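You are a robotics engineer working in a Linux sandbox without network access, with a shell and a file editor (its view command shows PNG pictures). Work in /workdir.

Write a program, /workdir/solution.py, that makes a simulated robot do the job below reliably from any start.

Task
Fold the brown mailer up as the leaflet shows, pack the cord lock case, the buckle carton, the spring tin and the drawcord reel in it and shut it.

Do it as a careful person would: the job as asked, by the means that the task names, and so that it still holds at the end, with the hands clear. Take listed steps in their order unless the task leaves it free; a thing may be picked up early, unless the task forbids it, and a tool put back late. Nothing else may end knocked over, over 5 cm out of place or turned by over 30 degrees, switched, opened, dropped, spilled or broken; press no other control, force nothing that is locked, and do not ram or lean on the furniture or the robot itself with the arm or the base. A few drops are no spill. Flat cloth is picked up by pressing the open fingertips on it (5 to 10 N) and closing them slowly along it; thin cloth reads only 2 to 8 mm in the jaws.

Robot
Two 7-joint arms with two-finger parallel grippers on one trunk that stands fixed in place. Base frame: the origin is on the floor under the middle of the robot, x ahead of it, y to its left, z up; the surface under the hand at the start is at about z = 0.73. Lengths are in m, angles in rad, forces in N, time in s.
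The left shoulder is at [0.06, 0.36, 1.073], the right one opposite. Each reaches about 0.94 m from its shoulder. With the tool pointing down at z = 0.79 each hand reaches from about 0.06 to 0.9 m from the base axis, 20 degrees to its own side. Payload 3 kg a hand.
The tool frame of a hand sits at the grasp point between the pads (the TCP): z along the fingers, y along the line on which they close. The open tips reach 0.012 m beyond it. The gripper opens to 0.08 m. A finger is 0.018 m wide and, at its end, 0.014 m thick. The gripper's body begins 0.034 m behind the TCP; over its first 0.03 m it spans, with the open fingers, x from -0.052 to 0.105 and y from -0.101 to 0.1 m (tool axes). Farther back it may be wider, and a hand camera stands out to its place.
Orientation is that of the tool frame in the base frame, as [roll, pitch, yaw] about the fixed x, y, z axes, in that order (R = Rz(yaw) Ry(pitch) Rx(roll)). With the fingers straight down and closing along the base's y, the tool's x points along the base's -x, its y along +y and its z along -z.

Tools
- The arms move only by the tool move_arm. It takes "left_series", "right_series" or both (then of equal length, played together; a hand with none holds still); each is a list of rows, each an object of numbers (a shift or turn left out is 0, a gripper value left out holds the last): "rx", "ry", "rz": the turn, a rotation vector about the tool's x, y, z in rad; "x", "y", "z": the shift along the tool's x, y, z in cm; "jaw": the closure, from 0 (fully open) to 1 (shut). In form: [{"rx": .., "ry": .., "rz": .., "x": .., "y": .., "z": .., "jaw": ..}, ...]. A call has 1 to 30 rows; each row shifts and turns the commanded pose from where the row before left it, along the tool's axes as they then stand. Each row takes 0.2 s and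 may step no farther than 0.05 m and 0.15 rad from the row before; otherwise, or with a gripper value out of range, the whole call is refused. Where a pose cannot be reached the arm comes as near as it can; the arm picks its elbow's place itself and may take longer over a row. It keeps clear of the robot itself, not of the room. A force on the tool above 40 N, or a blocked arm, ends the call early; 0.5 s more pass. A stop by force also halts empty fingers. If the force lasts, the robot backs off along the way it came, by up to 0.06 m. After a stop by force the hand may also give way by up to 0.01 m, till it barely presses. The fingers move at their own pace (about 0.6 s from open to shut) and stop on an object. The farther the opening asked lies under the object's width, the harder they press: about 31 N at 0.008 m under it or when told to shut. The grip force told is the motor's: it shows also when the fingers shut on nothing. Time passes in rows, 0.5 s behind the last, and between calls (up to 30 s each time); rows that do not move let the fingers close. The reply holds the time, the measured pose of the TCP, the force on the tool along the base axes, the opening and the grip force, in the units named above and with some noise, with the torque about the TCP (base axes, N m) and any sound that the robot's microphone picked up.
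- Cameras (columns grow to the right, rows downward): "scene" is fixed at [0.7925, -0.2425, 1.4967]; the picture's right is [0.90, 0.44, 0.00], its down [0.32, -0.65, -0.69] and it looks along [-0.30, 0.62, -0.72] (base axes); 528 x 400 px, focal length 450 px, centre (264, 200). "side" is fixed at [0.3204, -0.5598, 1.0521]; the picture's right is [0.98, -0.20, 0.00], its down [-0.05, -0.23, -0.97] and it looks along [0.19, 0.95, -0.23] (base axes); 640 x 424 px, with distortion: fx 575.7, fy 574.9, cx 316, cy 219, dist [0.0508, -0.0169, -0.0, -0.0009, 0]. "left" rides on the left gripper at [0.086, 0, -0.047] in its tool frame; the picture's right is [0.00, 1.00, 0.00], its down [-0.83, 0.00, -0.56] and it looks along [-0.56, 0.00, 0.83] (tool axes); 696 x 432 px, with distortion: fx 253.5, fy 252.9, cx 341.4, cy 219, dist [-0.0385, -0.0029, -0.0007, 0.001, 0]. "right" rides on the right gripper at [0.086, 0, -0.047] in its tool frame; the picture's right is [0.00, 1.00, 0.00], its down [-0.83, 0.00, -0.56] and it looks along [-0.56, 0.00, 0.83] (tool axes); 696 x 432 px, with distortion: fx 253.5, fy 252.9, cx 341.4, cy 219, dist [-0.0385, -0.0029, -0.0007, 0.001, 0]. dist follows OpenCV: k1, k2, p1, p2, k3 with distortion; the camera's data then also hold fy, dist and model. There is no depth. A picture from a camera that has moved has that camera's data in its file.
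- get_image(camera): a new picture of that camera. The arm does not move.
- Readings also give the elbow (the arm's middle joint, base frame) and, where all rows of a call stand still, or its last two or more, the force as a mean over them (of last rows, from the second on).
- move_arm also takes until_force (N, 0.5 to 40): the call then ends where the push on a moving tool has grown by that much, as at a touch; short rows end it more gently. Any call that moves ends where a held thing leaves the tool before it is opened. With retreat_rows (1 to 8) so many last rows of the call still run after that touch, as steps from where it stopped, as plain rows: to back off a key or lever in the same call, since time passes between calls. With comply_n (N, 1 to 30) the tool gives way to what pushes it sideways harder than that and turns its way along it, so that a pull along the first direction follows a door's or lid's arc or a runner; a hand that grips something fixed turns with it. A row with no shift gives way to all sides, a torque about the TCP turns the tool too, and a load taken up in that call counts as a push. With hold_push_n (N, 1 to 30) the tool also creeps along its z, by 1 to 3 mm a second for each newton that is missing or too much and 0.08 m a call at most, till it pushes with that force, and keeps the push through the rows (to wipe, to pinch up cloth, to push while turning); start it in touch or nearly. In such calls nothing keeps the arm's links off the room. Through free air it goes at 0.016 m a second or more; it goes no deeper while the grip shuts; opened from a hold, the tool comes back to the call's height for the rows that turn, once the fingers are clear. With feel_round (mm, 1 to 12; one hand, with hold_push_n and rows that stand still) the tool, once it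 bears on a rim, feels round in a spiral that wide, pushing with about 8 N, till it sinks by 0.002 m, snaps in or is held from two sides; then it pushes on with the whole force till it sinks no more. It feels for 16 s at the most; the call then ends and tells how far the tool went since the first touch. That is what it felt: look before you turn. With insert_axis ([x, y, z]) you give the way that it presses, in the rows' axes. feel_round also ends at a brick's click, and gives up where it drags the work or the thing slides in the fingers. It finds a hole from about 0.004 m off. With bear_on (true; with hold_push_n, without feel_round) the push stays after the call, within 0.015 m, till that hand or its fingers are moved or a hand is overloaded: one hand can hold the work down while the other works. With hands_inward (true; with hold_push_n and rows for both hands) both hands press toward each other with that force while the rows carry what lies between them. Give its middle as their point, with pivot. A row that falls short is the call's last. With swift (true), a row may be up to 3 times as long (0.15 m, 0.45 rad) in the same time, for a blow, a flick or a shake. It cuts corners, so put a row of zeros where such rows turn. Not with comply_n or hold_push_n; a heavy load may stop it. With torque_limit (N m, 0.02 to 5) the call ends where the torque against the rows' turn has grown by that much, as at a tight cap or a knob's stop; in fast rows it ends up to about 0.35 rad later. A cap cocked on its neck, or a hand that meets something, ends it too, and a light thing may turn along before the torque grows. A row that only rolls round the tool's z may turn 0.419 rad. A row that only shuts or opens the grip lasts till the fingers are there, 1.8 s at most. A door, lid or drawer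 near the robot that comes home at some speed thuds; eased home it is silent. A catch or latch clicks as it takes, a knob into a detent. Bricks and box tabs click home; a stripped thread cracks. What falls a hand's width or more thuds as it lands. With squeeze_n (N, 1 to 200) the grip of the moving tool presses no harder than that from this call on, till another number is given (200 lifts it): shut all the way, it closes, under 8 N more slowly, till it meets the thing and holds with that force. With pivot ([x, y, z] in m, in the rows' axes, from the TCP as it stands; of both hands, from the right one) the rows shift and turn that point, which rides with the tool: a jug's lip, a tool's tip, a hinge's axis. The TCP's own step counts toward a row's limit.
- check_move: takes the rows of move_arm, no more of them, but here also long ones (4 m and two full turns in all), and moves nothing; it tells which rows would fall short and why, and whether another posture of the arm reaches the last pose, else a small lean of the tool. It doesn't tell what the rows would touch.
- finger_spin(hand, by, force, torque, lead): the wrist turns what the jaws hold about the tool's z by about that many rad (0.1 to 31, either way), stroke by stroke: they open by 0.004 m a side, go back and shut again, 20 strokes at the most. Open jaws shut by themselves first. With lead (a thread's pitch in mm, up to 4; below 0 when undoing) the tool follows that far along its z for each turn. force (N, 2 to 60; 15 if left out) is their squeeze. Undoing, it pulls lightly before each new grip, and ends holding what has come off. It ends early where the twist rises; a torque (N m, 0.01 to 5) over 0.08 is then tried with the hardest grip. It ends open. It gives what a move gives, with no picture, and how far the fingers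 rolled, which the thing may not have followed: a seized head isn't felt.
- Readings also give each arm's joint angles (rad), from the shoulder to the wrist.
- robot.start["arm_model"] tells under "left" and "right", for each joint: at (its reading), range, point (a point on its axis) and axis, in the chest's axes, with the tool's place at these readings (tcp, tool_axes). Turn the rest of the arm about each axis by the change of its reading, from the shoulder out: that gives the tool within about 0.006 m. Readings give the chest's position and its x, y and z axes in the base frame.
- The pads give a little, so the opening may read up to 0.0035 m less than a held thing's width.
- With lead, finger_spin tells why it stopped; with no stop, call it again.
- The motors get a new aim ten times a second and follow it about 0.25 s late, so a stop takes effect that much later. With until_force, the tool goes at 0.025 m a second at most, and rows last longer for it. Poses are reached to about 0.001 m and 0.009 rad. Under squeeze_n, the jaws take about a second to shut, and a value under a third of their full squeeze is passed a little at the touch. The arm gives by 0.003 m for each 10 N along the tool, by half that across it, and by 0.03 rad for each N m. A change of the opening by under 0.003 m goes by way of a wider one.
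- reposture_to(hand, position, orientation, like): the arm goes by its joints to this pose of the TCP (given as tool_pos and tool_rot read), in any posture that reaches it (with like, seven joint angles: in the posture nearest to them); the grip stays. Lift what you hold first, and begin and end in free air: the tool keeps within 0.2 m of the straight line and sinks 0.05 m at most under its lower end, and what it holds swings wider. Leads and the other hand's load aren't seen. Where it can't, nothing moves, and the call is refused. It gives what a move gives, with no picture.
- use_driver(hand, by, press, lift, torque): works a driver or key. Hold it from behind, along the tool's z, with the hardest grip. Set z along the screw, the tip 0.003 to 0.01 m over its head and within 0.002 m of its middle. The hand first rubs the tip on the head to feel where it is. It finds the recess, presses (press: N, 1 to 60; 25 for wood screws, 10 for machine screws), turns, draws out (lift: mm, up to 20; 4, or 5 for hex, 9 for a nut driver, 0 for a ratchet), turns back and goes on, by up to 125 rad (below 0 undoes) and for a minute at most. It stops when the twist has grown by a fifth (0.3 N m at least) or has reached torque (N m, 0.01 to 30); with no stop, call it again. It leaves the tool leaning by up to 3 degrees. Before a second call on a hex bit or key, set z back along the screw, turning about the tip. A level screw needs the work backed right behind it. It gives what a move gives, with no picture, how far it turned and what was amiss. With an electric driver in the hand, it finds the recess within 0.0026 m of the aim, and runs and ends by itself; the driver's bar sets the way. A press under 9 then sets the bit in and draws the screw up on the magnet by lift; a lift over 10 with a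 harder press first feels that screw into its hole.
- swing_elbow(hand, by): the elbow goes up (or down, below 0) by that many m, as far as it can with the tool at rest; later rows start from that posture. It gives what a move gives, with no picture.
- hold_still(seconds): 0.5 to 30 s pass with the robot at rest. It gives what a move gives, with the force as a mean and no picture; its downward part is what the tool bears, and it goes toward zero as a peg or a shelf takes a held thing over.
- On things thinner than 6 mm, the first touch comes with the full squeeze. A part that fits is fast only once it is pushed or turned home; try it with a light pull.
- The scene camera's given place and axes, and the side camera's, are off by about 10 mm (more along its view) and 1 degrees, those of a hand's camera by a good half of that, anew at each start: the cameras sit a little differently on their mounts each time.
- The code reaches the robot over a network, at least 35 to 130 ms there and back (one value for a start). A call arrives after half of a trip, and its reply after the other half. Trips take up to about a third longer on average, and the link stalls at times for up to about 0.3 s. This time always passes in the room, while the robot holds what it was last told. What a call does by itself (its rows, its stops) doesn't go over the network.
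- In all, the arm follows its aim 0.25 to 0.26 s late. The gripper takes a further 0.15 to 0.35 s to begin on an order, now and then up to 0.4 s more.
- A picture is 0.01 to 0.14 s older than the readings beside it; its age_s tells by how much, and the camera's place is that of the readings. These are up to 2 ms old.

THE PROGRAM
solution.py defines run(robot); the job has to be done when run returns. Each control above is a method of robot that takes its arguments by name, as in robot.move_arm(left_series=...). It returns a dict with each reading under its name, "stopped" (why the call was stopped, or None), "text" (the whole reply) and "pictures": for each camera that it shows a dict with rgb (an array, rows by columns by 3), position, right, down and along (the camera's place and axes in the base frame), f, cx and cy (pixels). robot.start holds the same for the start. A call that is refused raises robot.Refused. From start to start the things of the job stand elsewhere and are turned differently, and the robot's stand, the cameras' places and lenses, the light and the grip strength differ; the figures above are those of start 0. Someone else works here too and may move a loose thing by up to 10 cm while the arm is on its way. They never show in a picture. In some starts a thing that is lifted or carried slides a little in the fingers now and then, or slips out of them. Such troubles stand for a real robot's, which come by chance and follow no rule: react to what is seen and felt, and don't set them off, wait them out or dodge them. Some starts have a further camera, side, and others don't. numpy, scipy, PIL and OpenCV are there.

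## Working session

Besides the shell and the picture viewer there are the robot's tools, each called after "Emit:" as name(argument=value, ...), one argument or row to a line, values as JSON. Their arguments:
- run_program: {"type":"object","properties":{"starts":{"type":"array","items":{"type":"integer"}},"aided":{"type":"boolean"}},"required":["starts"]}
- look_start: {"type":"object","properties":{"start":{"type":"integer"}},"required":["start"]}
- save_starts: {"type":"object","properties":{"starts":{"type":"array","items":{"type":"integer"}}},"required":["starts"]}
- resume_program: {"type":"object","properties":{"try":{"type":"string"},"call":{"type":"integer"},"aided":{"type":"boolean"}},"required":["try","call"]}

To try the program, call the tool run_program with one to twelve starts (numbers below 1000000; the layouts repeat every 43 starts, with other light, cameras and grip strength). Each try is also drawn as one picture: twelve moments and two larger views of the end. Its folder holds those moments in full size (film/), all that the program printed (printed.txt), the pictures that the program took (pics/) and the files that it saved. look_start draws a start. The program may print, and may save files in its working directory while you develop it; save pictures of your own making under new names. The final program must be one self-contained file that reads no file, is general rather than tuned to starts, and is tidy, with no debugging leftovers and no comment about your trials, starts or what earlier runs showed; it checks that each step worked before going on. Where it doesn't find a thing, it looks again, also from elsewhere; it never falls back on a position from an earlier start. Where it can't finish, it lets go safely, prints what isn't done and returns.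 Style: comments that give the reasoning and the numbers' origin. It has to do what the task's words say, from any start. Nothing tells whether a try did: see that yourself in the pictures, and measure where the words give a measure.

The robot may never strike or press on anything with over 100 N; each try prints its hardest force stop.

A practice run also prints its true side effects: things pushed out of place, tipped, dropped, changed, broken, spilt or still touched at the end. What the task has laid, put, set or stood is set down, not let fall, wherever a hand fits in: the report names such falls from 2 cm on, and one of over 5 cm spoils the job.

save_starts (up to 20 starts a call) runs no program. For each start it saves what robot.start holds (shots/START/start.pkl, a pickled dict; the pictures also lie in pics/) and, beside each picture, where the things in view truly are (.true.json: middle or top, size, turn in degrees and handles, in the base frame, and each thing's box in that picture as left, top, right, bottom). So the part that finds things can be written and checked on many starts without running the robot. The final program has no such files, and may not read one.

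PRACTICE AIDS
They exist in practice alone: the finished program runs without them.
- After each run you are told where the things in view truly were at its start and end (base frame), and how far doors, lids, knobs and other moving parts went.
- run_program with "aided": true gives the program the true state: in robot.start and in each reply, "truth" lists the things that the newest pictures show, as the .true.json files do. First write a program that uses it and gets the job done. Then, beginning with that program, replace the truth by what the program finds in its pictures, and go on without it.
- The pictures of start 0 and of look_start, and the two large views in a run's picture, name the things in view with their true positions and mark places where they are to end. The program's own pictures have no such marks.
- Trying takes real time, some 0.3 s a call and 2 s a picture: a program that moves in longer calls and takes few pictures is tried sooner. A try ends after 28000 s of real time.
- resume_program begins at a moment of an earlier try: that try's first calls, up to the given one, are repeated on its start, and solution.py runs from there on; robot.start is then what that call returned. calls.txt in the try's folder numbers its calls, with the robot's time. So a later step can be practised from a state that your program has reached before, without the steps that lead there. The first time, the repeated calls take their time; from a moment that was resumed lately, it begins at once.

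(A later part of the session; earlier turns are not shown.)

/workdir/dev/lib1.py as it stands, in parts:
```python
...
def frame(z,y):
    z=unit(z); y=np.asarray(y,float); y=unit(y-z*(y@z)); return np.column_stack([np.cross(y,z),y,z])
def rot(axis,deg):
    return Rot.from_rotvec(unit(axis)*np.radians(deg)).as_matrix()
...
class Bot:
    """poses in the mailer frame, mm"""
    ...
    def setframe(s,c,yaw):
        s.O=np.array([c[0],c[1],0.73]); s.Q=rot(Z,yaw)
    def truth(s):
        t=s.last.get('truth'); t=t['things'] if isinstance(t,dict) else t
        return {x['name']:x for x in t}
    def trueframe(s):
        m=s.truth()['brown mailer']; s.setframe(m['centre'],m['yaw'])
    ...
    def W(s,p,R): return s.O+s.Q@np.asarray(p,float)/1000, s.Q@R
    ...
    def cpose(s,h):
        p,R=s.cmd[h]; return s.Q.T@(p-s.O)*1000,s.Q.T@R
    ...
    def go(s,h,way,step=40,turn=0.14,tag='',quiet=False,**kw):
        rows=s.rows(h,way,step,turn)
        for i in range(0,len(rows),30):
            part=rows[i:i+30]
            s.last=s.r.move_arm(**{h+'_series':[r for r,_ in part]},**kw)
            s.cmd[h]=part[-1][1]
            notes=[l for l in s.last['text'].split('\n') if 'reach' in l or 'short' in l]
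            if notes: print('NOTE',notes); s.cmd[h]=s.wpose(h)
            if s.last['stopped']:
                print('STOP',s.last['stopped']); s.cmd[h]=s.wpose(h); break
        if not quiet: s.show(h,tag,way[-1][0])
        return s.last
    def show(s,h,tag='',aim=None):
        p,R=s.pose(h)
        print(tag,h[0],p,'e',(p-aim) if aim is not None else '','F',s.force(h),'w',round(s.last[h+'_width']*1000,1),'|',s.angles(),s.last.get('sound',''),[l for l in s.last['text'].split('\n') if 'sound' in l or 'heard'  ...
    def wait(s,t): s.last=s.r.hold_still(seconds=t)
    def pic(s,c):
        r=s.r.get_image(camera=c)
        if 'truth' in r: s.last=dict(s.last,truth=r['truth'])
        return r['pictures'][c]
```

Emit:
resume_program(
  try="012_start0",
  call=3,
  aided=true,
)

```text
start 0: the program ran to its end; ended at 70 s after 52 calls; force stops 0; side effects: sample box is still touched; picture: runs/013_start0/film.png
truly, at the start (base frame, m): brown mailer middle [0.448, 0.131, 0.731], turned -64.0 degrees; cord lock case middle [0.448, 0.426, 0.741], turned 75.0 degrees; brown mailer inside top [0.451, 0.133, 0.733], turned -64.0 degrees; buckle carton middle [0.6, 0.409, 0.74], turned -19.0 degrees; spring tin middle [0.742, 0.546, 0.74], turned 11.0 degrees; drawcord reel middle [0.36, 0.527, 0.74], turned 147.0 degrees; brown mailer right outer wall middle [0.501, 0.021, 0.731], turned to -0.0 degrees (shut 90.0, open 0.0); brown mailer right wall top middle [0.515, -0.008, 0.731], turned to 0.0 degrees (shut 90.0, open 0.0); brown mailer right front ear middle [0.422, -0.008, 0.731], turned to -0.0 degrees (shut 90.0, open 0.0); brown mailer right back ear middle [0.572, 0.065, 0.731], turned to 0.0 degrees (shut 90.0, open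 0.0); brown mailer right inner wall middle [0.529, -0.037, 0.731], turned to 0.0 degrees (shut 90.0, open 0.0); brown mailer front wall middle [0.372, 0.095, 0.731], turned to 0.0 degrees (shut 90.0, open 0.0); brown mailer back wall middle [0.524, 0.168, 0.731], turned to -0.0 degrees (shut 90.0, open 0.0); brown mailer right lid wing middle [0.644, 0.112, 0.731], turned to 0.0 degrees (shut 90.0, open 0.0); brown mailer lid middle [0.598, 0.204, 0.731], turned to -0.0 degrees (shut 90.0, open 0.0); liner ring middle [0.475, -0.165, 0.75], turned -90.0 degrees
truly, at the end (base frame, m): brown mailer middle [0.451, 0.131, 0.731], turned -64.0 degrees; cord lock case middle [0.448, 0.426, 0.741], turned 75.0 degrees; brown mailer inside top [0.454, 0.133, 0.733], turned -64.0 degrees; buckle carton middle [0.6, 0.409, 0.74], turned -19.0 degrees; spring tin middle [0.742, 0.546, 0.74], turned 11.0 degrees; drawcord reel middle [0.36, 0.527, 0.74], turned 147.0 degrees; brown mailer back wall middle [0.527, 0.168, 0.732], turned to 0.1 degrees (shut 90.0, open 0.0); brown mailer front wall middle [0.375, 0.095, 0.732], turned to -0.0 degrees (shut 90.0, open 0.0); brown mailer right front ear middle [0.426, -0.008, 0.732], turned to 0.0 degrees (shut 90.0, open 0.0); brown mailer right back ear middle [0.575, 0.065, 0.732], turned to 0.0 degrees (shut 90.0, open 0.0); brown mailer left back ear middle [0.475, 0.271, 0.732], turned to 0.1 degrees (shut 90.0, open 0.0); brown mailer lid middle [0.601, 0.205, 0.732], turned to 0.2 degrees (shut 90.0, open 0.0); brown mailer right outer wall middle [0.504, 0.021, 0.732], turned to 0.2 degrees (shut 90.0, open 0.0); brown mailer left outer wall middle [0.397, 0.242, 0.732], turned to 0.2 degrees (shut 90.0, open 0.0);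 brown mailer left front ear middle [0.326, 0.198, 0.732], turned to 0.0 degrees (shut 90.0, open 0.0); brown mailer right lid wing middle [0.647, 0.112, 0.732], turned to -0.0 degrees (shut 90.0, open 0.0)
truly, parts that move: brown mailer right outer wall turns from 90 (shut) to 0 (open) degrees: -0 at the start, -0 to 0.3 on the way, 0.2 at the end; brown mailer right wall top turns from 90 (shut) to 0 (open) degrees: 0 at the start, 0 to 0 on the way, -0 at the end; brown mailer right front ear turns from 90 (shut) to 0 (open) degrees: -0 at the start, -0 to -0 on the way, 0 at the end; brown mailer right back ear turns from 90 (shut) to 0 (open) degrees: 0 at the start, 0 to 0 on the way, 0 at the end; brown mailer right inner wall turns from 90 (shut) to 0 (open) degrees: 0 at the start, 0 to 0 on the way, 0 at the end; brown mailer front wall turns from 90 (shut) to 0 (open) degrees: 0 at the start, 0 to 3.6 on the way, -0 at the end; brown mailer back wall turns from 90 (shut) to 0 (open) degrees: -0 at the start, -0 to 2.7 on the way, 0.1 at the end; brown mailer right lid wing turns from 90 (shut) to 0 (open) degrees: 0 at the start, 0 to 0 on the way, -0 at the end
press l [ 0.7 45.3 17.2] e [0.7 0.3 8.2] F [-4.3 -4.4 24.2] w 79.9 |  M[0. 0. 1.] y-64.0 t0  
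side r [  30.  -121.4   12.4] e [ 0.  -4.4  0.2] F [  0.7 -10.    4. ] w 0.0 |  M[-0.5  1.3  1. ] y-64.0 t0  
   0.4/-0.0(-8.0,1.2) 0.9/0.5(-7.1,-0.7) 0.9/0.5(-7.4,-0.1) 4.4/2.4(-7.6,-0.8) 6.2/2.7(-5.0,-0.1) 10.5/3.6(-8.3,0.2)
   rest 0.8
side tilt3 r [  29.9 -120.5   12.7] e [-0.1 -1.9  0.1] F [ 0.5 -3.1  0.4] w 0.0 | F=1 M[-0.   2.2  1. ] y-64.0 t0  
   1.3/0.7(-4.1,0.0) 3.4/1.2(-2.4,-0.1) 3.8/1.3(-4.9,-0.3) 6.9/1.2(-0.3,-0.5)
   rest 1.2
back r [  30.1 -124.2   12.9] e [ 0.1 -2.2  0.7] F [ 0.5 -4.2  1.2] w 0.0 | F=1 M[0.9 1.8 1. ] y-64.0 t0  
   0.9/0.7(-4.0,-0.3) 1.5/1.1(-1.7,-1.1) 2.2/1.8(-4.4,-1.3) 5.4/2.5(-2.6,-0.5) 8.6/3.2(-4.8,-1.3) 11.4/3.6(-5.4,-1.6)
   rest 0.8
back tilt3 r [  30.3 -125.    12.9] e [ 0.3 -2.4  0.7] F [ 0.3 -3.2  3.8] w 0.0 | F=1 M[0.9 1.8 1. ] y-64.0 t0  
   1.5/0.7(-4.6,1.4) 2.6/1.3(-1.9,-0.2) 3.4/2.0(-3.5,-0.7) 5.0/2.3(-4.4,-0.7) 8.0/2.9(-5.0,-1.0) 11.8/3.5(-5.3,-0.7)
   rest 0.8
pad r [  29.8 -102.2   15. ] e [-0.2 -3.2  2.8] F [-0.3 -5.3  9.2] w 18.9 |  M[1.3 2.7 1. ] y-64.0 t0  
   3.0/-0.0(-4.8,6.9) 3.1/-0.0(-3.7,4.9) 3.3/-0.0(-1.9,1.5) 6.1/-0.0(-0.0,0.4)
   rest -0.0
```

```bash
cd /workdir/dev && cat > e3.py <<'E'
def run(robot):
    b=Bot(robot)
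    b.setframe([0.448,0.131],-64)
    RL=rot(X,-20)@frame(-Z,X)
    b.cmd['left']=b.W([0,45,11],RL)
    RR=frame(-Z,-X); RT=rot(X,15)@RR
    b.cmd['right']=b.W([60,-140,200],RR)
    b.go('left',[([0,45,25],RL),([0,22,25],RL)],step=10,quiet=1)
    b.go('left',[([0,22,11],RL)]*3,step=3,tag='press')
    def F(): return b.truth()['brown mailer front wall']['now']
    def P(th,r=57.5,pre=2.5,dz=0):
        a=np.radians(th); r-=pre
        return ([30,-55.5-r*np.cos(a)-9,12.3+r*np.sin(a)+dz],RR)
    def Q(th,r=45):
        a=np.radians(th)
        return (np.array([30,-55.5-r*np.cos(a)-1.5*np.sin(a),1.5+r*np.sin(a)-1.5*np.cos(a)])-RT@[-9,0,12],RT)
    b.go('right',[([30,-130,35],RR)],quiet=1)
    b.go('right',[([30,-130,16],RR)],step=5,quiet=1)
    b.go('right',[P(0,pre=-4)],step=2,quiet=1)
    b.go('right',[P(0)]*3,step=2,tag='edge')
    for th in [20,40,60]:
        b.go('right',[P(t) for t in range(max(0,th-20),th+1,2)]+[P(th)]*3,step=5,tag=f'up{th}')
    if F()<30: return
    b.go('right',[([30,-125,62],RR)],step=10,tag='free'); b.wait(3); b.show('right','3s')
    b.go('left',[([0,22,25],RL),([0,35,25],RL)],step=10,quiet=1)
    b.go('left',[([0,35,11],RL)]*3,step=3,tag='press')
    b.go('right',[([30,-130,30],RR)],step=8,quiet=1)
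    b.go('right',[P(t,pre=5,dz=-6) for t in range(25,81,5)],step=8,tag='80')
    for th in [90,110,130]:
        b.go('right',[Q(t) for t in range(90,th+1,5)]+[Q(th)]*3,step=8,tag=f'push{th}')
        b.go('right',[Q(t) for t in range(th,89,-10)]+[([30,-115,55],RR)],step=15,tag='free'); b.wait(3); b.show('right','3s')
        if th==110:
            b.wait(15); b.show('right','18s')
            b.go('right',[Q(t) for t in range(90,th+1,5)]+[Q(th)]*3,step=8,tag=f'push{th}'); b.wait(10)
            b.go('right',[Q(t) for t in range(th,89,-10)]+[([30,-115,55],RR)],step=15,tag='free after 10s'); b.wait(3); b.show('right','3s')
    b.pic('side')
E
cat lib1.py e3.py > ../solution.py
```

```text
(no output)
```

Emit:
resume_program(
  try="012_start0",
  call=3,
  aided=true,
)

```text
start 0: the program ran to its end; ended at 28 s after 9 calls; force stops 0; side effects: sample box is still touched; picture: runs/014_start0/film.png
truly, at the start (base frame, m): brown mailer middle [0.448, 0.131, 0.731], turned -64.0 degrees; cord lock case middle [0.448, 0.426, 0.741], turned 75.0 degrees; brown mailer inside top [0.451, 0.133, 0.733], turned -64.0 degrees; buckle carton middle [0.6, 0.409, 0.74], turned -19.0 degrees; spring tin middle [0.742, 0.546, 0.74], turned 11.0 degrees; drawcord reel middle [0.36, 0.527, 0.74], turned 147.0 degrees; brown mailer right outer wall middle [0.501, 0.021, 0.731], turned to -0.0 degrees (shut 90.0, open 0.0); brown mailer right wall top middle [0.515, -0.008, 0.731], turned to 0.0 degrees (shut 90.0, open 0.0); brown mailer right front ear middle [0.422, -0.008, 0.731], turned to -0.0 degrees (shut 90.0, open 0.0); brown mailer right back ear middle [0.572, 0.065, 0.731], turned to 0.0 degrees (shut 90.0, open 0.0); brown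 mailer right inner wall middle [0.529, -0.037, 0.731], turned to 0.0 degrees (shut 90.0, open 0.0); brown mailer front wall middle [0.372, 0.095, 0.731], turned to 0.0 degrees (shut 90.0, open 0.0); brown mailer back wall middle [0.524, 0.168, 0.731], turned to -0.0 degrees (shut 90.0, open 0.0); brown mailer right lid wing middle [0.644, 0.112, 0.731], turned to 0.0 degrees (shut 90.0, open 0.0); brown mailer lid middle [0.598, 0.204, 0.731], turned to -0.0 degrees (shut 90.0, open 0.0); liner ring middle [0.475, -0.165, 0.75], turned -90.0 degrees
truly, at the end (base frame, m): brown mailer middle [0.449, 0.131, 0.731], turned -64.0 degrees; cord lock case middle [0.448, 0.426, 0.741], turned 75.0 degrees; brown mailer inside top [0.453, 0.133, 0.733], turned -64.0 degrees; buckle carton middle [0.6, 0.409, 0.74], turned -19.0 degrees; spring tin middle [0.742, 0.546, 0.74], turned 11.0 degrees; drawcord reel middle [0.36, 0.527, 0.74], turned 147.0 degrees; brown mailer front wall middle [0.373, 0.094, 0.732], turned to 1.3 degrees (shut 90.0, open 0.0); brown mailer back wall middle [0.525, 0.168, 0.731], turned to 0.0 degrees (shut 90.0, open 0.0); brown mailer right front ear middle [0.424, -0.008, 0.732], turned to 0.0 degrees (shut 90.0, open 0.0); brown mailer left outer wall middle [0.396, 0.241, 0.731], turned to 0.0 degrees (shut 90.0, open 0.0); brown mailer right outer wall middle [0.503, 0.021, 0.732], turned to 0.1 degrees (shut 90.0, open 0.0); brown mailer left back ear middle [0.474, 0.27, 0.732], turned to 0.0 degrees (shut 90.0, open 0.0); brown mailer right back ear middle [0.574, 0.065, 0.732], turned to 0.0 degrees (shut 90.0, open 0.0); brown mailer lid middle [0.6, 0.204, 0.731], turned to -0.0 degrees (shut 90.0, open 0.0); brown mailer left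 front ear middle [0.324, 0.198, 0.732], turned to 0.0 degrees (shut 90.0, open 0.0); brown mailer left wall top middle [0.381, 0.27, 0.732], turned to -0.0 degrees (shut 90.0, open 0.0)
truly, parts that move: brown mailer right outer wall turns from 90 (shut) to 0 (open) degrees: -0 at the start, -0 to 0.1 on the way, 0.1 at the end; brown mailer right wall top turns from 90 (shut) to 0 (open) degrees: 0 at the start, 0 to 0 on the way, -0 at the end; brown mailer right front ear turns from 90 (shut) to 0 (open) degrees: -0 at the start, -0 to -0 on the way, 0 at the end; brown mailer right back ear turns from 90 (shut) to 0 (open) degrees: 0 at the start, 0 to 0 on the way, 0 at the end; brown mailer right inner wall turns from 90 (shut) to 0 (open) degrees: 0 at the start, 0 to 0 on the way, 0 at the end; brown mailer front wall turns from 90 (shut) to 0 (open) degrees: 0 at the start, 0 to 1.3 on the way, 1.3 at the end; brown mailer back wall turns from 90 (shut) to 0 (open) degrees: -0 at the start, -0 to -0 on the way, 0 at the end; brown mailer right lid wing turns from 90 (shut) to 0 (open) degrees: 0 at the start, 0 to 0 on the way, 0 at the end
press l [-0.6 21.6 16.9] e [-0.6 -0.4  5.9] F [-5.  -4.8 17.5] w 80.0 |  M[0. 0. 1.] y-64.0 t0  
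edge r [  30.3 -121.8   12.3] e [ 0.3 -2.3 -0. ] F [ 0.7 -3.7  1.1] w 0.0 |  M[0. 0. 1.] y-64.0 t0  
up20 r [  29.8 -117.    31.1] e [-0.2 -0.8 -0. ] F [-0.4 -0.  -0.6] w 0.0 | F=1 M[0.4 0.9 1. ] y-64.0 t0  
up40 r [  29.8 -117.    31.2] e [ -0.2 -10.4 -16.5] F [-0.2  0.4  0.1] w 0.0 | F=1 M[0.4 0.9 1. ] y-64.0 t0  
up60 r [  29.8 -117.    31.2] e [ -0.2 -25.  -28.7] F [-0.9  0.1  0.3] w 0.0 | F=1 M[0.4 0.9 1. ] y-64.0 t0
```

```bash
cd /workdir/dev && python3 - <<'E'
s=open('lib1.py').read()
s=s.replace("""notes=[l for l in s.last['text'].split('\\n') if 'reach' in l or 'short' in l]""","""notes=[l for l in s.last['text'].split('\\n') if not l.startswith(('clock','left_','right_','chest','left joints allow','right joints allow','stopped'))]""")
open('lib1.py','w').write(s)
E
cat > e3.py <<'E'
def run(robot):
    b=Bot(robot)
    b.setframe([0.448,0.131],-64)
    RL=rot(X,-20)@frame(-Z,X)
    b.cmd['left']=b.W([0,45,11],RL)
    RR=frame(-Z,-X); RT=rot(X,15)@RR
    b.cmd['right']=b.W([60,-140,200],RR)
    b.go('left',[([0,45,25],RL),([0,22,25],RL)],step=10,quiet=1)
    b.go('left',[([0,22,9],RL)]*3,step=3,tag='press')
    def F(): return b.truth()['brown mailer front wall']['now']
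    def P(th,r=57.5,pre=4,dz=0):
        a=np.radians(th); r-=pre
        return ([30,-55.5-r*np.cos(a)-9,12.0+r*np.sin(a)+dz],RR)
    b.go('right',[([30,-130,35],RR)],quiet=1)
    b.go('right',[([30,-130,16],RR)],step=5,quiet=1)
    b.go('right',[P(0,pre=-4)],step=2,quiet=1)
    b.go('right',[P(0)]*3,step=2,tag='edge')
    l=0
    for th in [2,4,6,9,12,16,20,25,30,40]:
        b.go('right',[P(t) for t in range(l+1,th+1)],step=5,tag=f'up{th}'); l=th
    print(b.last['text'])
E
cat lib1.py e3.py > ../solution.py
```

```text
(no output)
```

Emit:
resume_program(
  try="012_start0",
  call=3,
  aided=true,
)

```text
start 0: the program ran to its end; ended at 32 s after 16 calls; force stops 0; side effects: sample box is still touched; picture: runs/015_start0/film.png
truly, at the start (base frame, m): brown mailer middle [0.448, 0.131, 0.731], turned -64.0 degrees; cord lock case middle [0.448, 0.426, 0.741], turned 75.0 degrees; brown mailer inside top [0.451, 0.133, 0.733], turned -64.0 degrees; buckle carton middle [0.6, 0.409, 0.74], turned -19.0 degrees; spring tin middle [0.742, 0.546, 0.74], turned 11.0 degrees; drawcord reel middle [0.36, 0.527, 0.74], turned 147.0 degrees; brown mailer right outer wall middle [0.501, 0.021, 0.731], turned to -0.0 degrees (shut 90.0, open 0.0); brown mailer right wall top middle [0.515, -0.008, 0.731], turned to 0.0 degrees (shut 90.0, open 0.0); brown mailer right front ear middle [0.422, -0.008, 0.731], turned to -0.0 degrees (shut 90.0, open 0.0); brown mailer right back ear middle [0.572, 0.065, 0.731], turned to 0.0 degrees (shut 90.0, open 0.0); brown mailer right inner wall middle [0.529, -0.037, 0.731], turned to 0.0 degrees (shut 90.0, open 0.0); brown mailer front wall middle [0.372, 0.095, 0.731], turned to 0.0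 degrees (shut 90.0, open 0.0); brown mailer back wall middle [0.524, 0.168, 0.731], turned to -0.0 degrees (shut 90.0, open 0.0); brown mailer right lid wing middle [0.644, 0.112, 0.731], turned to 0.0 degrees (shut 90.0, open 0.0); brown mailer lid middle [0.598, 0.204, 0.731], turned to -0.0 degrees (shut 90.0, open 0.0); liner ring middle [0.475, -0.165, 0.75], turned -90.0 degrees
truly, at the end (base frame, m): brown mailer middle [0.45, 0.131, 0.731], turned -64.0 degrees; cord lock case middle [0.448, 0.426, 0.741], turned 75.0 degrees; brown mailer inside top [0.454, 0.133, 0.733], turned -64.0 degrees; buckle carton middle [0.6, 0.409, 0.74], turned -19.0 degrees; spring tin middle [0.742, 0.546, 0.74], turned 11.0 degrees; drawcord reel middle [0.36, 0.527, 0.74], turned 147.0 degrees; brown mailer front wall middle [0.374, 0.094, 0.732], turned to 0.9 degrees (shut 90.0, open 0.0); brown mailer back wall middle [0.526, 0.168, 0.732], turned to 0.0 degrees (shut 90.0, open 0.0); brown mailer right front ear middle [0.426, -0.008, 0.732], turned to 0.0 degrees (shut 90.0, open 0.0); brown mailer left outer wall middle [0.396, 0.241, 0.732], turned to 0.2 degrees (shut 90.0, open 0.0); brown mailer right outer wall middle [0.504, 0.021, 0.732], turned to 0.1 degrees (shut 90.0, open 0.0); brown mailer left back ear middle [0.475, 0.27, 0.732], turned to 0.0 degrees (shut 90.0, open 0.0); brown mailer right back ear middle [0.575, 0.065, 0.732], turned to 0.0 degrees (shut 90.0, open 0.0); brown mailer lid middle [0.601, 0.205, 0.732], turned to -0.0 degrees (shut 90.0, open 0.0); brown mailer left front ear middle [0.325, 0.198, 0.732], turned to 0.0 degrees (shut 90.0, open 0.0); brown mailer left wall top middle [0.382, 0.27, 0.732], turned to -0.0 degrees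 (shut 90.0, open 0.0)
truly, parts that move: brown mailer right outer wall turns from 90 (shut) to 0 (open) degrees: -0 at the start, -0 to 0.1 on the way, 0.1 at the end; brown mailer right wall top turns from 90 (shut) to 0 (open) degrees: 0 at the start, 0 to 0 on the way, -0 at the end; brown mailer right front ear turns from 90 (shut) to 0 (open) degrees: -0 at the start, -0 to -0 on the way, 0 at the end; brown mailer right back ear turns from 90 (shut) to 0 (open) degrees: 0 at the start, 0 to 0 on the way, 0 at the end; brown mailer right inner wall turns from 90 (shut) to 0 (open) degrees: 0 at the start, 0 to 0 on the way, 0 at the end; brown mailer front wall turns from 90 (shut) to 0 (open) degrees: 0 at the start, 0 to 4.1 on the way, 0.9 at the end; brown mailer back wall turns from 90 (shut) to 0 (open) degrees: -0 at the start, -0 to 0.1 on the way, 0 at the end; brown mailer right lid wing turns from 90 (shut) to 0 (open) degrees: 0 at the start, 0 to 0 on the way, 0 at the end
press l [-0.6 21.6 16.8] e [-0.6 -0.4  7.8] F [-7.3 -7.2 26.6] w 79.9 |  M[0. 0. 1.] y-64.0 t0  
edge r [  30.3 -121.    12.2] e [ 0.3 -3.   0.2] F [ 0.9 -6.1  2.1] w 0.0 |  M[0.4 0.9 1. ] y-64.0 t0  
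up2 r [  30.5 -120.7   12.3] e [ 0.5 -2.7 -1.6] F [-0.2 -5.7 -0.7] w 0.0 |  M[0.4 0.9 1. ] y-64.0 t0  
up4 r [  30.8 -120.5   14.7] e [ 0.8 -2.6 -1. ] F [-1.2 -5.3 -0.9] w 0.0 | F=2 M[0.9 1.8 1. ] y-64.0 t0  
up6 r [  31.1 -120.2   16.6] e [ 1.1 -2.5 -1. ] F [-0.1 -5.4 -1.5] w 0.0 | F=4 M[0.9 1.8 1. ] y-64.0 t0  
up9 r [  30.2 -118.1   20.5] e [ 0.2 -0.7  0.1] F [ 0.1  0.2 -0.1] w 0.0 | F=1 M[0.9 1.8 1. ] y-64.0 t0  
up12 r [  30.  -117.3   24.4] e [ 0.  -0.5  1.3] F [-0.4 -0.5  0.3] w 0.0 | F=1 M[0.9 1.8 1. ] y-64.0 t0  
up16 r [  29.9 -116.7   27.2] e [-0.1 -0.8  0.5] F [-0.3 -0.1  0.4] w 0.0 | F=1 M[0.9 1.8 1. ] y-64.0 t0  
up20 r [  29.9 -116.8   27. ] e [-0.1 -2.1 -3.3] F [-0.6 -0.3 -0.2] w 0.0 | F=1 M[0.9 1.8 1. ] y-64.0 t0  
up25 r [  29.7 -116.1   28.3] e [-0.3 -3.1 -6.3] F [-0.6 -0.5 -0.6] w 0.0 | F=1 M[0.9 1.8 1. ] y-64.0 t0  
up30 r [  29.8 -116.1   28.3] e [ -0.2  -5.3 -10.5] F [0.2 0.7 0.4] w 0.0 | F=1 M[0.9 1.8 1. ] y-64.0 t0  
up40 r [  29.8 -116.1   28.3] e [ -0.2 -10.6 -18.1] F [-0.4 -0.3 -1.1] w 0.0 | F=1 M[0.9 1.8 1. ] y-64.0 t0  
clock: 32.1
left_tool_pos: [0.4698, 0.1408, 0.7471]
left_tool_rot: [3.142, 0.342, 0.459]
left_ft_force: [-3.5, 1.4, 23.4]
left_ft_torque: [0.1, -0.04, 0.05]
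left_width: 0.0799
left_finger_force: 0.1
left_joint angles: [0.248, 0.529, 0.178, 2.304, 0.323, 0.564, -2.566]
left_elbow: [0.2793, 0.2895, 1.3057]
right_tool_pos: [0.3567, 0.0533, 0.7583]
right_tool_rot: [-3.141, 0.002, -2.686]
right_ft_force: [-0.4, 0.2, -1.1]
right_ft_torque: [0.0, -0.01, 0.01]
right_width: 0.0
right_finger_force: 22.0
right_joint angles: [0.887, 0.517, 0.049, 2.323, -0.084, 0.302, 0.553]
right_elbow: [0.2007, -0.1809, 1.3097]
right joints allow a turn about the tool's z of: [0.0, 0.0]
chest position: [-0.0005, 0.0001, 1.073]
chest axes: [[1.0, 0.0, 0.0005], [0.0, 1.0, 0.0001], [-0.0005, -0.0001, 1.0]]
```

```bash
cd /workdir/dev && cat > e4.py <<'E'
def run(robot):
    b=Bot(robot); b.setframe([0.48,0.10],-90)
    def probe(name,RR,x1=-60,z=120,y=0):
        rows=b.rows('right',[([300,y,z],RR)],1000,3)
        s=b.cmd['right']; b.cmd['right']=rows[-1][1]
        r2=b.rows('right',[([200,y,z],RR)],1000,3); b.cmd['right']=r2[-1][1]
        r3=b.rows('right',[([x1,y,z],RR)],10,3); b.cmd['right']=s
        r=robot.check_move(right_series=[a for a,_ in rows+r2+r3])
        print(name,r['text'][:330])
    RL0=frame(-Z,Y); RR0=frame(-Z,-Y)
    b.go('right',[([300,0,250],frame(-Z,-X)),([300,0,200],RR0)])
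    b.go('left',[([-200,0,250],RL0),([0,0,120],RL0)])
    print('row n is x=200-10(n-2)')
    for tl in [0,20,40]:
        b.go('left',[([0,0,120],rot(Y,-tl)@RL0)],quiet=1)
        for tr in [0,20,40]:
            probe(f'L{tl} R{tr}',rot(Y,tr)@RR0)
        probe(f'L{tl} R0 crosswise',frame(-Z,-X))
E
cat lib1.py e4.py > ../solution.py
```

```text
(no output)
```

Emit:
run_program(
  starts=[0],
  aided=true,
)

```text
start 0: the program ran to its end; ended at 14 s after 17 calls; force stops 0; side effects: none; picture: runs/016_start0/film.png
truly, at the start (base frame, m): brown mailer middle [0.448, 0.131, 0.731], turned -64.0 degrees; cord lock case middle [0.448, 0.426, 0.741], turned 75.0 degrees; brown mailer inside top [0.451, 0.133, 0.733], turned -64.0 degrees; buckle carton middle [0.6, 0.409, 0.74], turned -19.0 degrees; spring tin middle [0.742, 0.546, 0.74], turned 11.0 degrees; drawcord reel middle [0.36, 0.527, 0.74], turned 147.0 degrees; brown mailer right outer wall middle [0.501, 0.021, 0.731], turned to -0.0 degrees (shut 90.0, open 0.0); brown mailer right wall top middle [0.515, -0.008, 0.731], turned to 0.0 degrees (shut 90.0, open 0.0); brown mailer right front ear middle [0.422, -0.008, 0.731], turned to -0.0 degrees (shut 90.0, open 0.0); brown mailer right back ear middle [0.572, 0.065, 0.731], turned to 0.0 degrees (shut 90.0, open 0.0); brown mailer right inner wall middle [0.529, -0.037, 0.731], turned to 0.0 degrees (shut 90.0, open 0.0); brown mailer front wall middle [0.372, 0.095, 0.731], turned to 0.0 degrees (shut 90.0, open 0.0); brown mailer back wall middle [0.524, 0.168, 0.731], turned to -0.0 degrees (shut 90.0, open 0.0); brown mailer right lid wing middle [0.644, 0.112, 0.731], turned to 0.0 degrees (shut 90.0,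 open 0.0); brown mailer lid middle [0.598, 0.204, 0.731], turned to -0.0 degrees (shut 90.0, open 0.0); liner ring middle [0.475, -0.165, 0.75], turned -90.0 degrees
truly, at the end (base frame, m): brown mailer middle [0.448, 0.131, 0.731], turned -64.0 degrees; cord lock case middle [0.448, 0.426, 0.741], turned 75.0 degrees; brown mailer inside top [0.451, 0.133, 0.733], turned -64.0 degrees; buckle carton middle [0.6, 0.409, 0.74], turned -19.0 degrees; spring tin middle [0.742, 0.546, 0.74], turned 11.0 degrees; drawcord reel middle [0.36, 0.527, 0.74], turned 147.0 degrees; brown mailer back wall middle [0.524, 0.168, 0.731], turned to -0.0 degrees (shut 90.0, open 0.0); brown mailer right outer wall middle [0.501, 0.021, 0.731], turned to -0.0 degrees (shut 90.0, open 0.0); brown mailer right back ear middle [0.572, 0.065, 0.731], turned to 0.0 degrees (shut 90.0, open 0.0); brown mailer front wall middle [0.372, 0.095, 0.731], turned to 0.0 degrees (shut 90.0, open 0.0); brown mailer right wall top middle [0.515, -0.008, 0.731], turned to 0.0 degrees (shut 90.0, open 0.0); brown mailer right front ear middle [0.422, -0.008, 0.731], turned to -0.0 degrees (shut 90.0, open 0.0); liner ring middle [0.475, -0.165, 0.75], turned -90.0 degrees; brown mailer right inner wall middle [0.529, -0.037, 0.731], turned to 0.0 degrees (shut 90.0, open 0.0); brown mailer lid middle [0.598, 0.204, 0.731], turned to -0.0 degrees (shut 90.0, open 0.0); brown mailer left outer wall middle [0.394, 0.242, 0.731], turned to -0.0 degrees (shut 90.0, open 0.0)
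truly, parts that move: brown mailer right outer wall turns from 90 (shut) to 0 (open) degrees: -0 at the start, -0 to -0 on the way, -0 at the end; brown mailer right wall top turns from 90 (shut) to 0 (open) degrees: 0 at the start, 0 to 0 on the way, 0 at the end; brown mailer right front ear turns from 90 (shut) to 0 (open) degrees: -0 at the start, -0 to -0 on the way, -0 at the end; brown mailer right back ear turns from 90 (shut) to 0 (open) degrees: 0 at the start, 0 to 0 on the way, 0 at the end; brown mailer right inner wall turns from 90 (shut) to 0 (open) degrees: 0 at the start, 0 to 0 on the way, 0 at the end; brown mailer front wall turns from 90 (shut) to 0 (open) degrees: 0 at the start, 0 to 0 on the way, 0 at the end; brown mailer back wall turns from 90 (shut) to 0 (open) degrees: -0 at the start, -0 to -0 on the way, -0 at the end; brown mailer right lid wing turns from 90 (shut) to 0 (open) degrees: 0 at the start, 0 to 0 on the way, 0 at the end
.5  0.2 -1.6] F [-0.7 -1.4  0. ] w 79.8 |  M[-31. -32.   1.] y-64.0 t0  
row n is x=200-10(n-2)
L0 R0 right hand would fall short: row 13, 14, 15, 16, 17, 18, 19, 20, 21, 22, 23, 24, 25, 26, 27, 28 (row 13: the arm would meet the other arm; short by 0.008 m and 0.0 rad; no clear posture reaches the last pose from here)
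L0 R20 right hand would fall short: row 19, 20, 21, 22, 23, 24, 25, 26, 27, 28 (row 19: the arm would meet the other arm; short by 0.008 m and 0.0 rad; no clear posture reaches the last pose from here)
L0 R40 right hand would fall short: row 25, 26, 27, 28 (row 25: the arm would meet the other arm; short by 0.011 m and 0.0 rad; no clear posture reaches the last pose from here; it does with the tool turned by [0.367, 0.279, 0.244] rad about the base axes)
L0 R0 crosswise right hand would fall short: row 13, 14, 15, 16, 17, 18, 19, 20, 21, 22, 23, 24, 25, 26, 27, 28 (row 13: the arm would meet the other arm; short by 0.011 m and 0.0 rad; no clear posture reaches the last pose from here)
L20 R0 right hand would fall short: row 18, 19, 20, 21, 22, 23, 24, 25, 26, 27, 28 (row 18: the arm would meet the other arm; short by 0.006 m and 0.0 rad; no clear posture reaches the last pose from here)
L20 R20 right hand would fall short: row 25, 26, 27, 28 (row 25: the arm would meet the other arm; short by 0.01 m and 0.0 rad; no clear posture reaches the last pose from here; it does with the tool turned by [0.524, 0.0, 0.0] rad about the base axes)
L20 R40 every row is in reach
L20 R0 crosswise right hand would fall short: row 18, 19, 20, 21, 22, 23, 24, 25, 26, 27, 28 (row 18: the arm would meet the other arm; short by 0.007 m and 0.0 rad; no clear posture reaches the last pose from here)
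L40 R0 right hand would fall short: row 18, 19, 20, 21, 22, 23, 24, 25, 26, 27, 28 (row 18: the arm would meet the other arm; short by 0.007 m and 0.0 rad; no clear posture reaches the last pose from here; it does with the tool turned by [0.524, 0.0, 0.0] rad about the base axes)
L40 R20 right hand would fall short: row 26, 27, 28 (row 26: the arm would meet the other arm; short by 0.008 m and 0.0 rad; no clear posture reaches the last pose from here; it does with the tool turned by [0.192, 0.175, 0.07] rad about the base axes)
L40 R40 every row is in reach
L40 R0 crosswise right hand would fall short: row 18, 19, 20, 21, 22, 23, 24, 25, 26, 27, 28 (row 18: the arm would meet the other arm; short by 0.008 m and 0.0 rad; no clear posture reaches the last pose from here)
```

```bash
cd /workdir/dev && cat > e2.py <<'E'
def run(robot):
    b=Bot(robot); b.trueframe()
    RL=rot(Y,-30)@frame(-Z,Y)   # camera toward -x
    RR=frame(-Z,-X)
    b.go('right',[([260,0,200],RR,1)],quiet=1)
    b.go('left',[([-60,0,250],RL,0),([-10,0,40],RL),([-10,0,25],RL)],quiet=1)
    b.go('left',[([-10,0,10],RL)]*3,step=3,tag='press')
    b.go('right',[([240,0,60],RR)],quiet=1)
    b.go('right',[([238,0,18],RR)],step=8,quiet=1)
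    b.go('right',[([232,0,12.3],RR)],step=2,quiet=1)
    def P(th):
        a=np.radians(th); r=119.6-2.5-3*a*a*2
        R=rot(Y,max(0,th-5)*0.6)@RR
        return (np.array([93.4+r*np.cos(a),0,0.2+r*np.sin(a)])-R@[0,13,12],R)
    b.go('right',[P(0)]*3,step=2,tag='edge')
    l=0
    for th in [8,16,24,32,40,50,60]:
        b.go('right',[P(t) for t in range(l+1,th+1)]+[P(th)]*3,step=5,tag=f'up{th}'); l=th
    b.pic('side')
    p,R=P(60)
    b.go('right',[(p+[25,0,25],R),(p+[70,0,25],R)],step=10,tag='free'); b.wait(2); b.show('right');b.wait(10); b.show('right')
    b.pic('side')
E
cat lib1.py e2.py > ../solution.py
```

```text
(no output)
```

Emit:
run_program(
  starts=[0],
  aided=true,
)

```text
start 0: the program ran to its end; ended at 50 s after 19 calls; force stops 0; side effects: sample box is still touched; picture: runs/017_start0/film.png
truly, at the start (base frame, m): brown mailer middle [0.448, 0.131, 0.731], turned -64.0 degrees; cord lock case middle [0.448, 0.426, 0.741], turned 75.0 degrees; brown mailer inside top [0.451, 0.133, 0.733], turned -64.0 degrees; buckle carton middle [0.6, 0.409, 0.74], turned -19.0 degrees; spring tin middle [0.742, 0.546, 0.74], turned 11.0 degrees; drawcord reel middle [0.36, 0.527, 0.74], turned 147.0 degrees; brown mailer right outer wall middle [0.501, 0.021, 0.731], turned to -0.0 degrees (shut 90.0, open 0.0); brown mailer right wall top middle [0.515, -0.008, 0.731], turned to 0.0 degrees (shut 90.0, open 0.0); brown mailer right front ear middle [0.422, -0.008, 0.731], turned to -0.0 degrees (shut 90.0, open 0.0); brown mailer right back ear middle [0.572, 0.065, 0.731], turned to 0.0 degrees (shut 90.0, open 0.0); brown mailer right inner wall middle [0.529, -0.037, 0.731], turned to 0.0 degrees (shut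 90.0, open 0.0); brown mailer front wall middle [0.372, 0.095, 0.731], turned to 0.0 degrees (shut 90.0, open 0.0); brown mailer back wall middle [0.524, 0.168, 0.731], turned to -0.0 degrees (shut 90.0, open 0.0); brown mailer right lid wing middle [0.644, 0.112, 0.731], turned to 0.0 degrees (shut 90.0, open 0.0); brown mailer lid middle [0.598, 0.204, 0.731], turned to -0.0 degrees (shut 90.0, open 0.0); liner ring middle [0.475, -0.165, 0.75], turned -90.0 degrees
truly, at the end (base frame, m): brown mailer middle [0.448, 0.132, 0.731], turned -64.0 degrees; cord lock case middle [0.448, 0.426, 0.741], turned 75.0 degrees; brown mailer inside top [0.451, 0.133, 0.733], turned -64.0 degrees; buckle carton middle [0.6, 0.409, 0.74], turned -19.0 degrees; spring tin middle [0.742, 0.546, 0.74], turned 11.0 degrees; drawcord reel middle [0.36, 0.527, 0.74], turned 147.0 degrees; brown mailer back wall middle [0.524, 0.168, 0.731], turned to 0.0 degrees (shut 90.0, open 0.0); brown mailer front wall middle [0.372, 0.095, 0.731], turned to 0.0 degrees (shut 90.0, open 0.0); brown mailer left outer wall middle [0.394, 0.242, 0.731], turned to 0.0 degrees (shut 90.0, open 0.0); brown mailer right outer wall middle [0.501, 0.021, 0.732], turned to 0.7 degrees (shut 90.0, open 0.0); brown mailer right inner wall middle [0.529, -0.036, 0.732], turned to -1.6 degrees (shut 90.0, open 0.0); brown mailer left back ear middle [0.473, 0.271, 0.732], turned to 0.0 degrees (shut 90.0, open 0.0); brown mailer left front ear middle [0.323, 0.198, 0.732], turned to 0.0 degrees (shut 90.0, open 0.0); brown mailer right wall top middle [0.515, -0.008, 0.732], turned to 0.3 degrees (shut 90.0, open 0.0); brown mailer left wall top middle [0.38, 0.271, 0.732], turned to -0.0 degrees (shut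 90.0, open 0.0); brown mailer right back ear middle [0.572, 0.065, 0.732], turned to 0.0 degrees (shut 90.0, open 0.0)
truly, parts that move: brown mailer right outer wall turns from 90 (shut) to 0 (open) degrees: -0 at the start, -0 to 10.8 on the way, 0.7 at the end; brown mailer right wall top turns from 90 (shut) to 0 (open) degrees: 0 at the start, 0 to 12.8 on the way, 0.3 at the end; brown mailer right front ear turns from 90 (shut) to 0 (open) degrees: -0 at the start, -0 to -0 on the way, 0 at the end; brown mailer right back ear turns from 90 (shut) to 0 (open) degrees: 0 at the start, 0 to 0 on the way, 0 at the end; brown mailer right inner wall turns from 90 (shut) to 0 (open) degrees: 0 at the start, -1.6 to 12 on the way, -1.6 at the end; brown mailer front wall turns from 90 (shut) to 0 (open) degrees: 0 at the start, 0 to 0 on the way, 0 at the end; brown mailer back wall turns from 90 (shut) to 0 (open) degrees: -0 at the start, -0 to -0 on the way, 0 at the end; brown mailer right lid wing turns from 90 (shut) to 0 (open) degrees: 0 at the start, 0 to 0 on the way, 0 at the end
press l [-8.5  0.5 17.8] e [1.5 0.5 7.8] F [-0.8 -3.  23. ] w 79.7 |  M[0. 0. 1.] y-64.0 t0  
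edge r [226.4   0.3  13.3] e [2.9 0.3 1.1] F [ 6.  -0.2  2. ] w 0.0 |  M[0. 0. 1.] y-64.0 t0  
up8 r [225.2   0.1  29.2] e [2.6 0.1 1.1] F [ 5.2  2.9 -0.3] w 0.0 | rI=4 rO=4 rP=5 M[0. 0. 1.] y-64.0 t0  
up16 r [221.8  -0.   43.1] e [ 2.  -0.   0.3] F [ 4.8 -0.7  1.5] w 0.0 | rI=9 rO=6 rP=10 M[0. 0. 1.] y-64.0 t0  
up24 r [216.4   0.   56.9] e [1.9 0.  0.3] F [ 2.5 -0.6  0.1] w 0.0 | rI=12 rO=11 rP=13 M[-0.9  0.4  1. ] y-64.0 t0  
up32 r [207.3  -0.5  69.5] e [ 0.4 -0.5  0.3] F [-0.2 -0.   0.3] w 0.0 | rI=-2 rO=1 M[-0.9  0.4  1. ] y-64.0 t0  
up40 r [197.2  -0.1  80.4] e [-0.1 -0.1  0.3] F [ 0.2 -0.3 -0.3] w 0.0 | rI=-2 rO=1 M[-0.9  0.4  1. ] y-64.0 t0  
up50 r [183.4  -0.4  91.8] e [ 0.6 -0.4  0.6] F [-0.4 -0.1  0. ] w 0.0 | rI=-2 rO=1 M[-0.9  0.4  1. ] y-64.0 t0  
up60 r [166.9   0.4  99.7] e [0.8 0.4 0.8] F [ 1.3 -0.7 -0.4] w 0.0 | rI=-2 rO=1 M[-0.9  0.4  1. ] y-64.0 t0  
free r [235.8   1.  124. ] e [-0.3  1.   0.1] F [-0.1 -0.3 -0.3] w 0.0 | rI=-2 rO=1 M[-0.9  0.4  1. ] y-64.0 t0  
 r [235.6   1.  124.1] e  F [0.6 0.1 0.6] w 0.0 | rI=-2 rO=1 M[-0.9  0.4  1. ] y-64.0 t0  
 r [235.6   1.  124.1] e  F [ 0.  -0.1  0.6] w 0.0 | rI=-2 rO=1 M[-0.9  0.4  1. ] y-64.0 t0
```

```bash
cd /workdir/dev && cat > e2.py <<'E'
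def run(robot):
    b=Bot(robot); b.setframe([0.448,0.131],-64)
    RL=rot(Y,-30)@frame(-Z,Y)   # camera toward -x
    RR=frame(-Z,-X)
    b.cmd['left']=b.W([-10,0,10],RL); b.cmd['right']=b.W([238,0,18],RR)
    b.go('right',[([232,0,11.3],RR)],step=2,quiet=1)
    def P(th):
        a=np.radians(th); R=rot(Y,max(0,th-20)*0.8)@RR
        e=np.array([93.4,0,1.5])
        for L,k in ((57.9,1),(6.8,2),(55-2.5,3)): e=e+L*np.array([np.cos(k*a),0,np.sin(k*a)])
        e+=1.5*np.array([np.sin(3*a),0,-np.cos(3*a)])
        return (e-[0,0,0.9]-R@[0,13,12],R)
    b.go('right',[P(0)]*3,step=2,tag='edge')
    l=0
    for th in [6,12,16,20,25,30,35,40]:
        b.go('right',[P(t/2) for t in range(2*l+1,2*th+1)]+[P(th)]*3,step=5,tag=f'up{th}'); l=th
    b.pic('side')
    b.go('right',[(P(t)[0]+[(40-t)*1.0,0,-(40-t)*0.5],P(t)[1]) for t in range(40,19,-2)],step=10,tag='back')
    p,R=b.cpose('right')
    b.go('right',[(p+[30,0,0],R),(p+[30,0,50],R)],step=10,tag='free'); b.wait(2); b.show('right');b.wait(10); b.show('right')
    b.pic('side')
E
cat lib1.py e2.py > ../solution.py; head -6 ../runs/017_start0/calls.txt
```

```text
1 1.6 s move_arm
2 5.6 s move_arm
3 7.6 s move_arm
4 8.9 s move_arm
5 10.7 s move_arm
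6 12.3 s move_arm
```

Emit:
resume_program(
  try="017_start0",
  call=5,
  aided=true,
)

```text
start 0: the program ran to its end; ended at 58 s after 16 calls; force stops 0; side effects: sample box is still touched; picture: runs/018_start0/film.png
truly, at the start (base frame, m): brown mailer middle [0.448, 0.131, 0.731], turned -64.0 degrees; cord lock case middle [0.448, 0.426, 0.741], turned 75.0 degrees; brown mailer inside top [0.451, 0.133, 0.733], turned -64.0 degrees; buckle carton middle [0.6, 0.409, 0.74], turned -19.0 degrees; spring tin middle [0.742, 0.546, 0.74], turned 11.0 degrees; drawcord reel middle [0.36, 0.527, 0.74], turned 147.0 degrees; brown mailer right outer wall middle [0.501, 0.021, 0.731], turned to -0.0 degrees (shut 90.0, open 0.0); brown mailer right wall top middle [0.515, -0.008, 0.731], turned to 0.0 degrees (shut 90.0, open 0.0); brown mailer right front ear middle [0.422, -0.008, 0.731], turned to -0.0 degrees (shut 90.0, open 0.0); brown mailer right back ear middle [0.572, 0.065, 0.731], turned to 0.0 degrees (shut 90.0, open 0.0); brown mailer right inner wall middle [0.529, -0.037, 0.731], turned to 0.0 degrees (shut 90.0, open 0.0); brown mailer front wall middle [0.372, 0.095, 0.731], turned to 0.0 degrees (shut 90.0, open 0.0); brown mailer back wall middle [0.524, 0.168, 0.731], turned to -0.0 degrees (shut 90.0, open 0.0); brown mailer right lid wing middle [0.644, 0.112, 0.731], turned to 0.0 degrees (shut 90.0, open 0.0); brown mailer lid middle [0.598, 0.204, 0.731], turned to -0.0 degrees (shut 90.0, open 0.0); liner ring middle [0.475, -0.165, 0.75], turned -90.0 degrees
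truly, at the end (base frame, m): brown mailer middle [0.448, 0.131, 0.731], turned -64.0 degrees; cord lock case middle [0.448, 0.426, 0.741], turned 75.0 degrees; brown mailer inside top [0.452, 0.133, 0.733], turned -64.0 degrees; buckle carton middle [0.6, 0.409, 0.74], turned -19.0 degrees; spring tin middle [0.742, 0.546, 0.74], turned 11.0 degrees; drawcord reel middle [0.36, 0.527, 0.74], turned 147.0 degrees; brown mailer back wall middle [0.524, 0.168, 0.731], turned to 0.0 degrees (shut 90.0, open 0.0); brown mailer front wall middle [0.372, 0.095, 0.732], turned to 0.0 degrees (shut 90.0, open 0.0); brown mailer left outer wall middle [0.395, 0.242, 0.732], turned to 0.0 degrees (shut 90.0, open 0.0); brown mailer right inner wall middle [0.529, -0.036, 0.736], turned to -1.5 degrees (shut 90.0, open 0.0); brown mailer right outer wall middle [0.501, 0.021, 0.732], turned to 0.4 degrees (shut 90.0, open 0.0); brown mailer left back ear middle [0.473, 0.271, 0.732], turned to 0.0 degrees (shut 90.0, open 0.0); brown mailer left front ear middle [0.323, 0.198, 0.732], turned to 0.0 degrees (shut 90.0, open 0.0); brown mailer left wall top middle [0.38, 0.271, 0.732], turned to -0.0 degrees (shut 90.0, open 0.0); brown mailer right back ear middle [0.573, 0.065, 0.732], turned to 0.0 degrees (shut 90.0, open 0.0); brown mailer right wall top middle [0.516, -0.008, 0.732], turned to 7.1 degrees (shut 90.0, open 0.0)
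truly, parts that move: brown mailer right outer wall turns from 90 (shut) to 0 (open) degrees: -0 at the start, -0 to 10.8 on the way, 0.4 at the end; brown mailer right wall top turns from 90 (shut) to 0 (open) degrees: 0 at the start, 0 to 24.9 on the way, 7.1 at the end; brown mailer right front ear turns from 90 (shut) to 0 (open) degrees: -0 at the start, -0 to -0 on the way, 0 at the end; brown mailer right back ear turns from 90 (shut) to 0 (open) degrees: 0 at the start, 0 to 0 on the way, 0 at the end; brown mailer right inner wall turns from 90 (shut) to 0 (open) degrees: 0 at the start, -1.6 to 14.3 on the way, -1.5 at the end; brown mailer front wall turns from 90 (shut) to 0 (open) degrees: 0 at the start, 0 to 0 on the way, 0 at the end; brown mailer back wall turns from 90 (shut) to 0 (open) degrees: -0 at the start, -0 to -0 on the way, 0 at the end; brown mailer right lid wing turns from 90 (shut) to 0 (open) degrees: 0 at the start, 0 to 0 on the way, 0 at the end
edge r [226.8  -0.7  12.2] e [ 3.2 -0.7  1.1] F [ 7.3 -1.7  3.6] w 0.0 |  M[0. 0. 1.] y-64.0 t0  
up6 r [223.4  -0.8  35.4] e [ 2.4 -0.8  0.5] F [6.5 2.7 0.4] w 0.0 | rI=7 rO=4 rP=8 M[0. 0. 1.] y-64.0 t0  
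up12 r [215.   -0.6  57.1] e [ 2.4 -0.6  0.1] F [ 5.4 -2.2  0.5] w 0.0 | rI=14 rO=8 rP=14 M[0. 0. 1.] y-64.0 t0  
up16 r [205.3  -0.4  70.3] e [ 1.2 -0.4  0.1] F [3.1 0.7 0.5] w 0.0 | rI=14 rO=11 rP=25 M[0. 0. 1.] y-64.0 t0  
up20 r [193.9  -0.7  82. ] e [ 0.4 -0.7  0.5] F [-0.2 -0.1  0.2] w 0.0 | rI=-2 rP=7 M[0. 0. 1.] y-64.0 t0  
up25 r [179.2  -0.2  92. ] e [ 0.1 -0.2  0.3] F [0.7 0.  0.5] w 0.0 | rI=-2 rP=7 M[0. 0. 1.] y-64.0 t0  
up30 r [163.2  -0.3  98.3] e [ 0.2 -0.3  0.3] F [0.6 0.1 0.3] w 0.0 | rI=-2 rP=7 M[0. 0. 1.] y-64.0 t0  
up35 r [146.1  -0.3 101.3] e [-0.2 -0.3  1. ] F [0.4 0.9 0.6] w 0.0 | rI=-2 rP=7 M[0. 0. 1.] y-64.0 t0  
up40 r [129.3   0.1  99.3] e [-0.4  0.1  0.6] F [-0.1  0.5 -0.2] w 0.0 | rI=-2 rP=7 M[0. 0. 1.] y-64.0 t0  
back r [214.5   0.4  72.5] e [0.9 0.4 1. ] F [-0.2 -0.1  0.4] w 0.0 | rI=-2 rP=7 M[0. 0. 1.] y-64.0 t0  
free r [243.6  -0.8 122.2] e [ 0.1 -0.8  0.7] F [-0.7 -0.   0.7] w 0.0 | rI=-2 rP=7 M[0. 0. 1.] y-64.0 t0  
 r [243.5  -0.8 122.1] e  F [ 1.3 -0.7 -0.4] w 0.0 | rI=-2 rP=7 M[0. 0. 1.] y-64.0 t0  
 r [243.5  -0.8 122.1] e  F [-0.5 -0.4 -0.7] w 0.0 | rI=-2 rP=7 M[0. 0. 1.] y-64.0 t0
```

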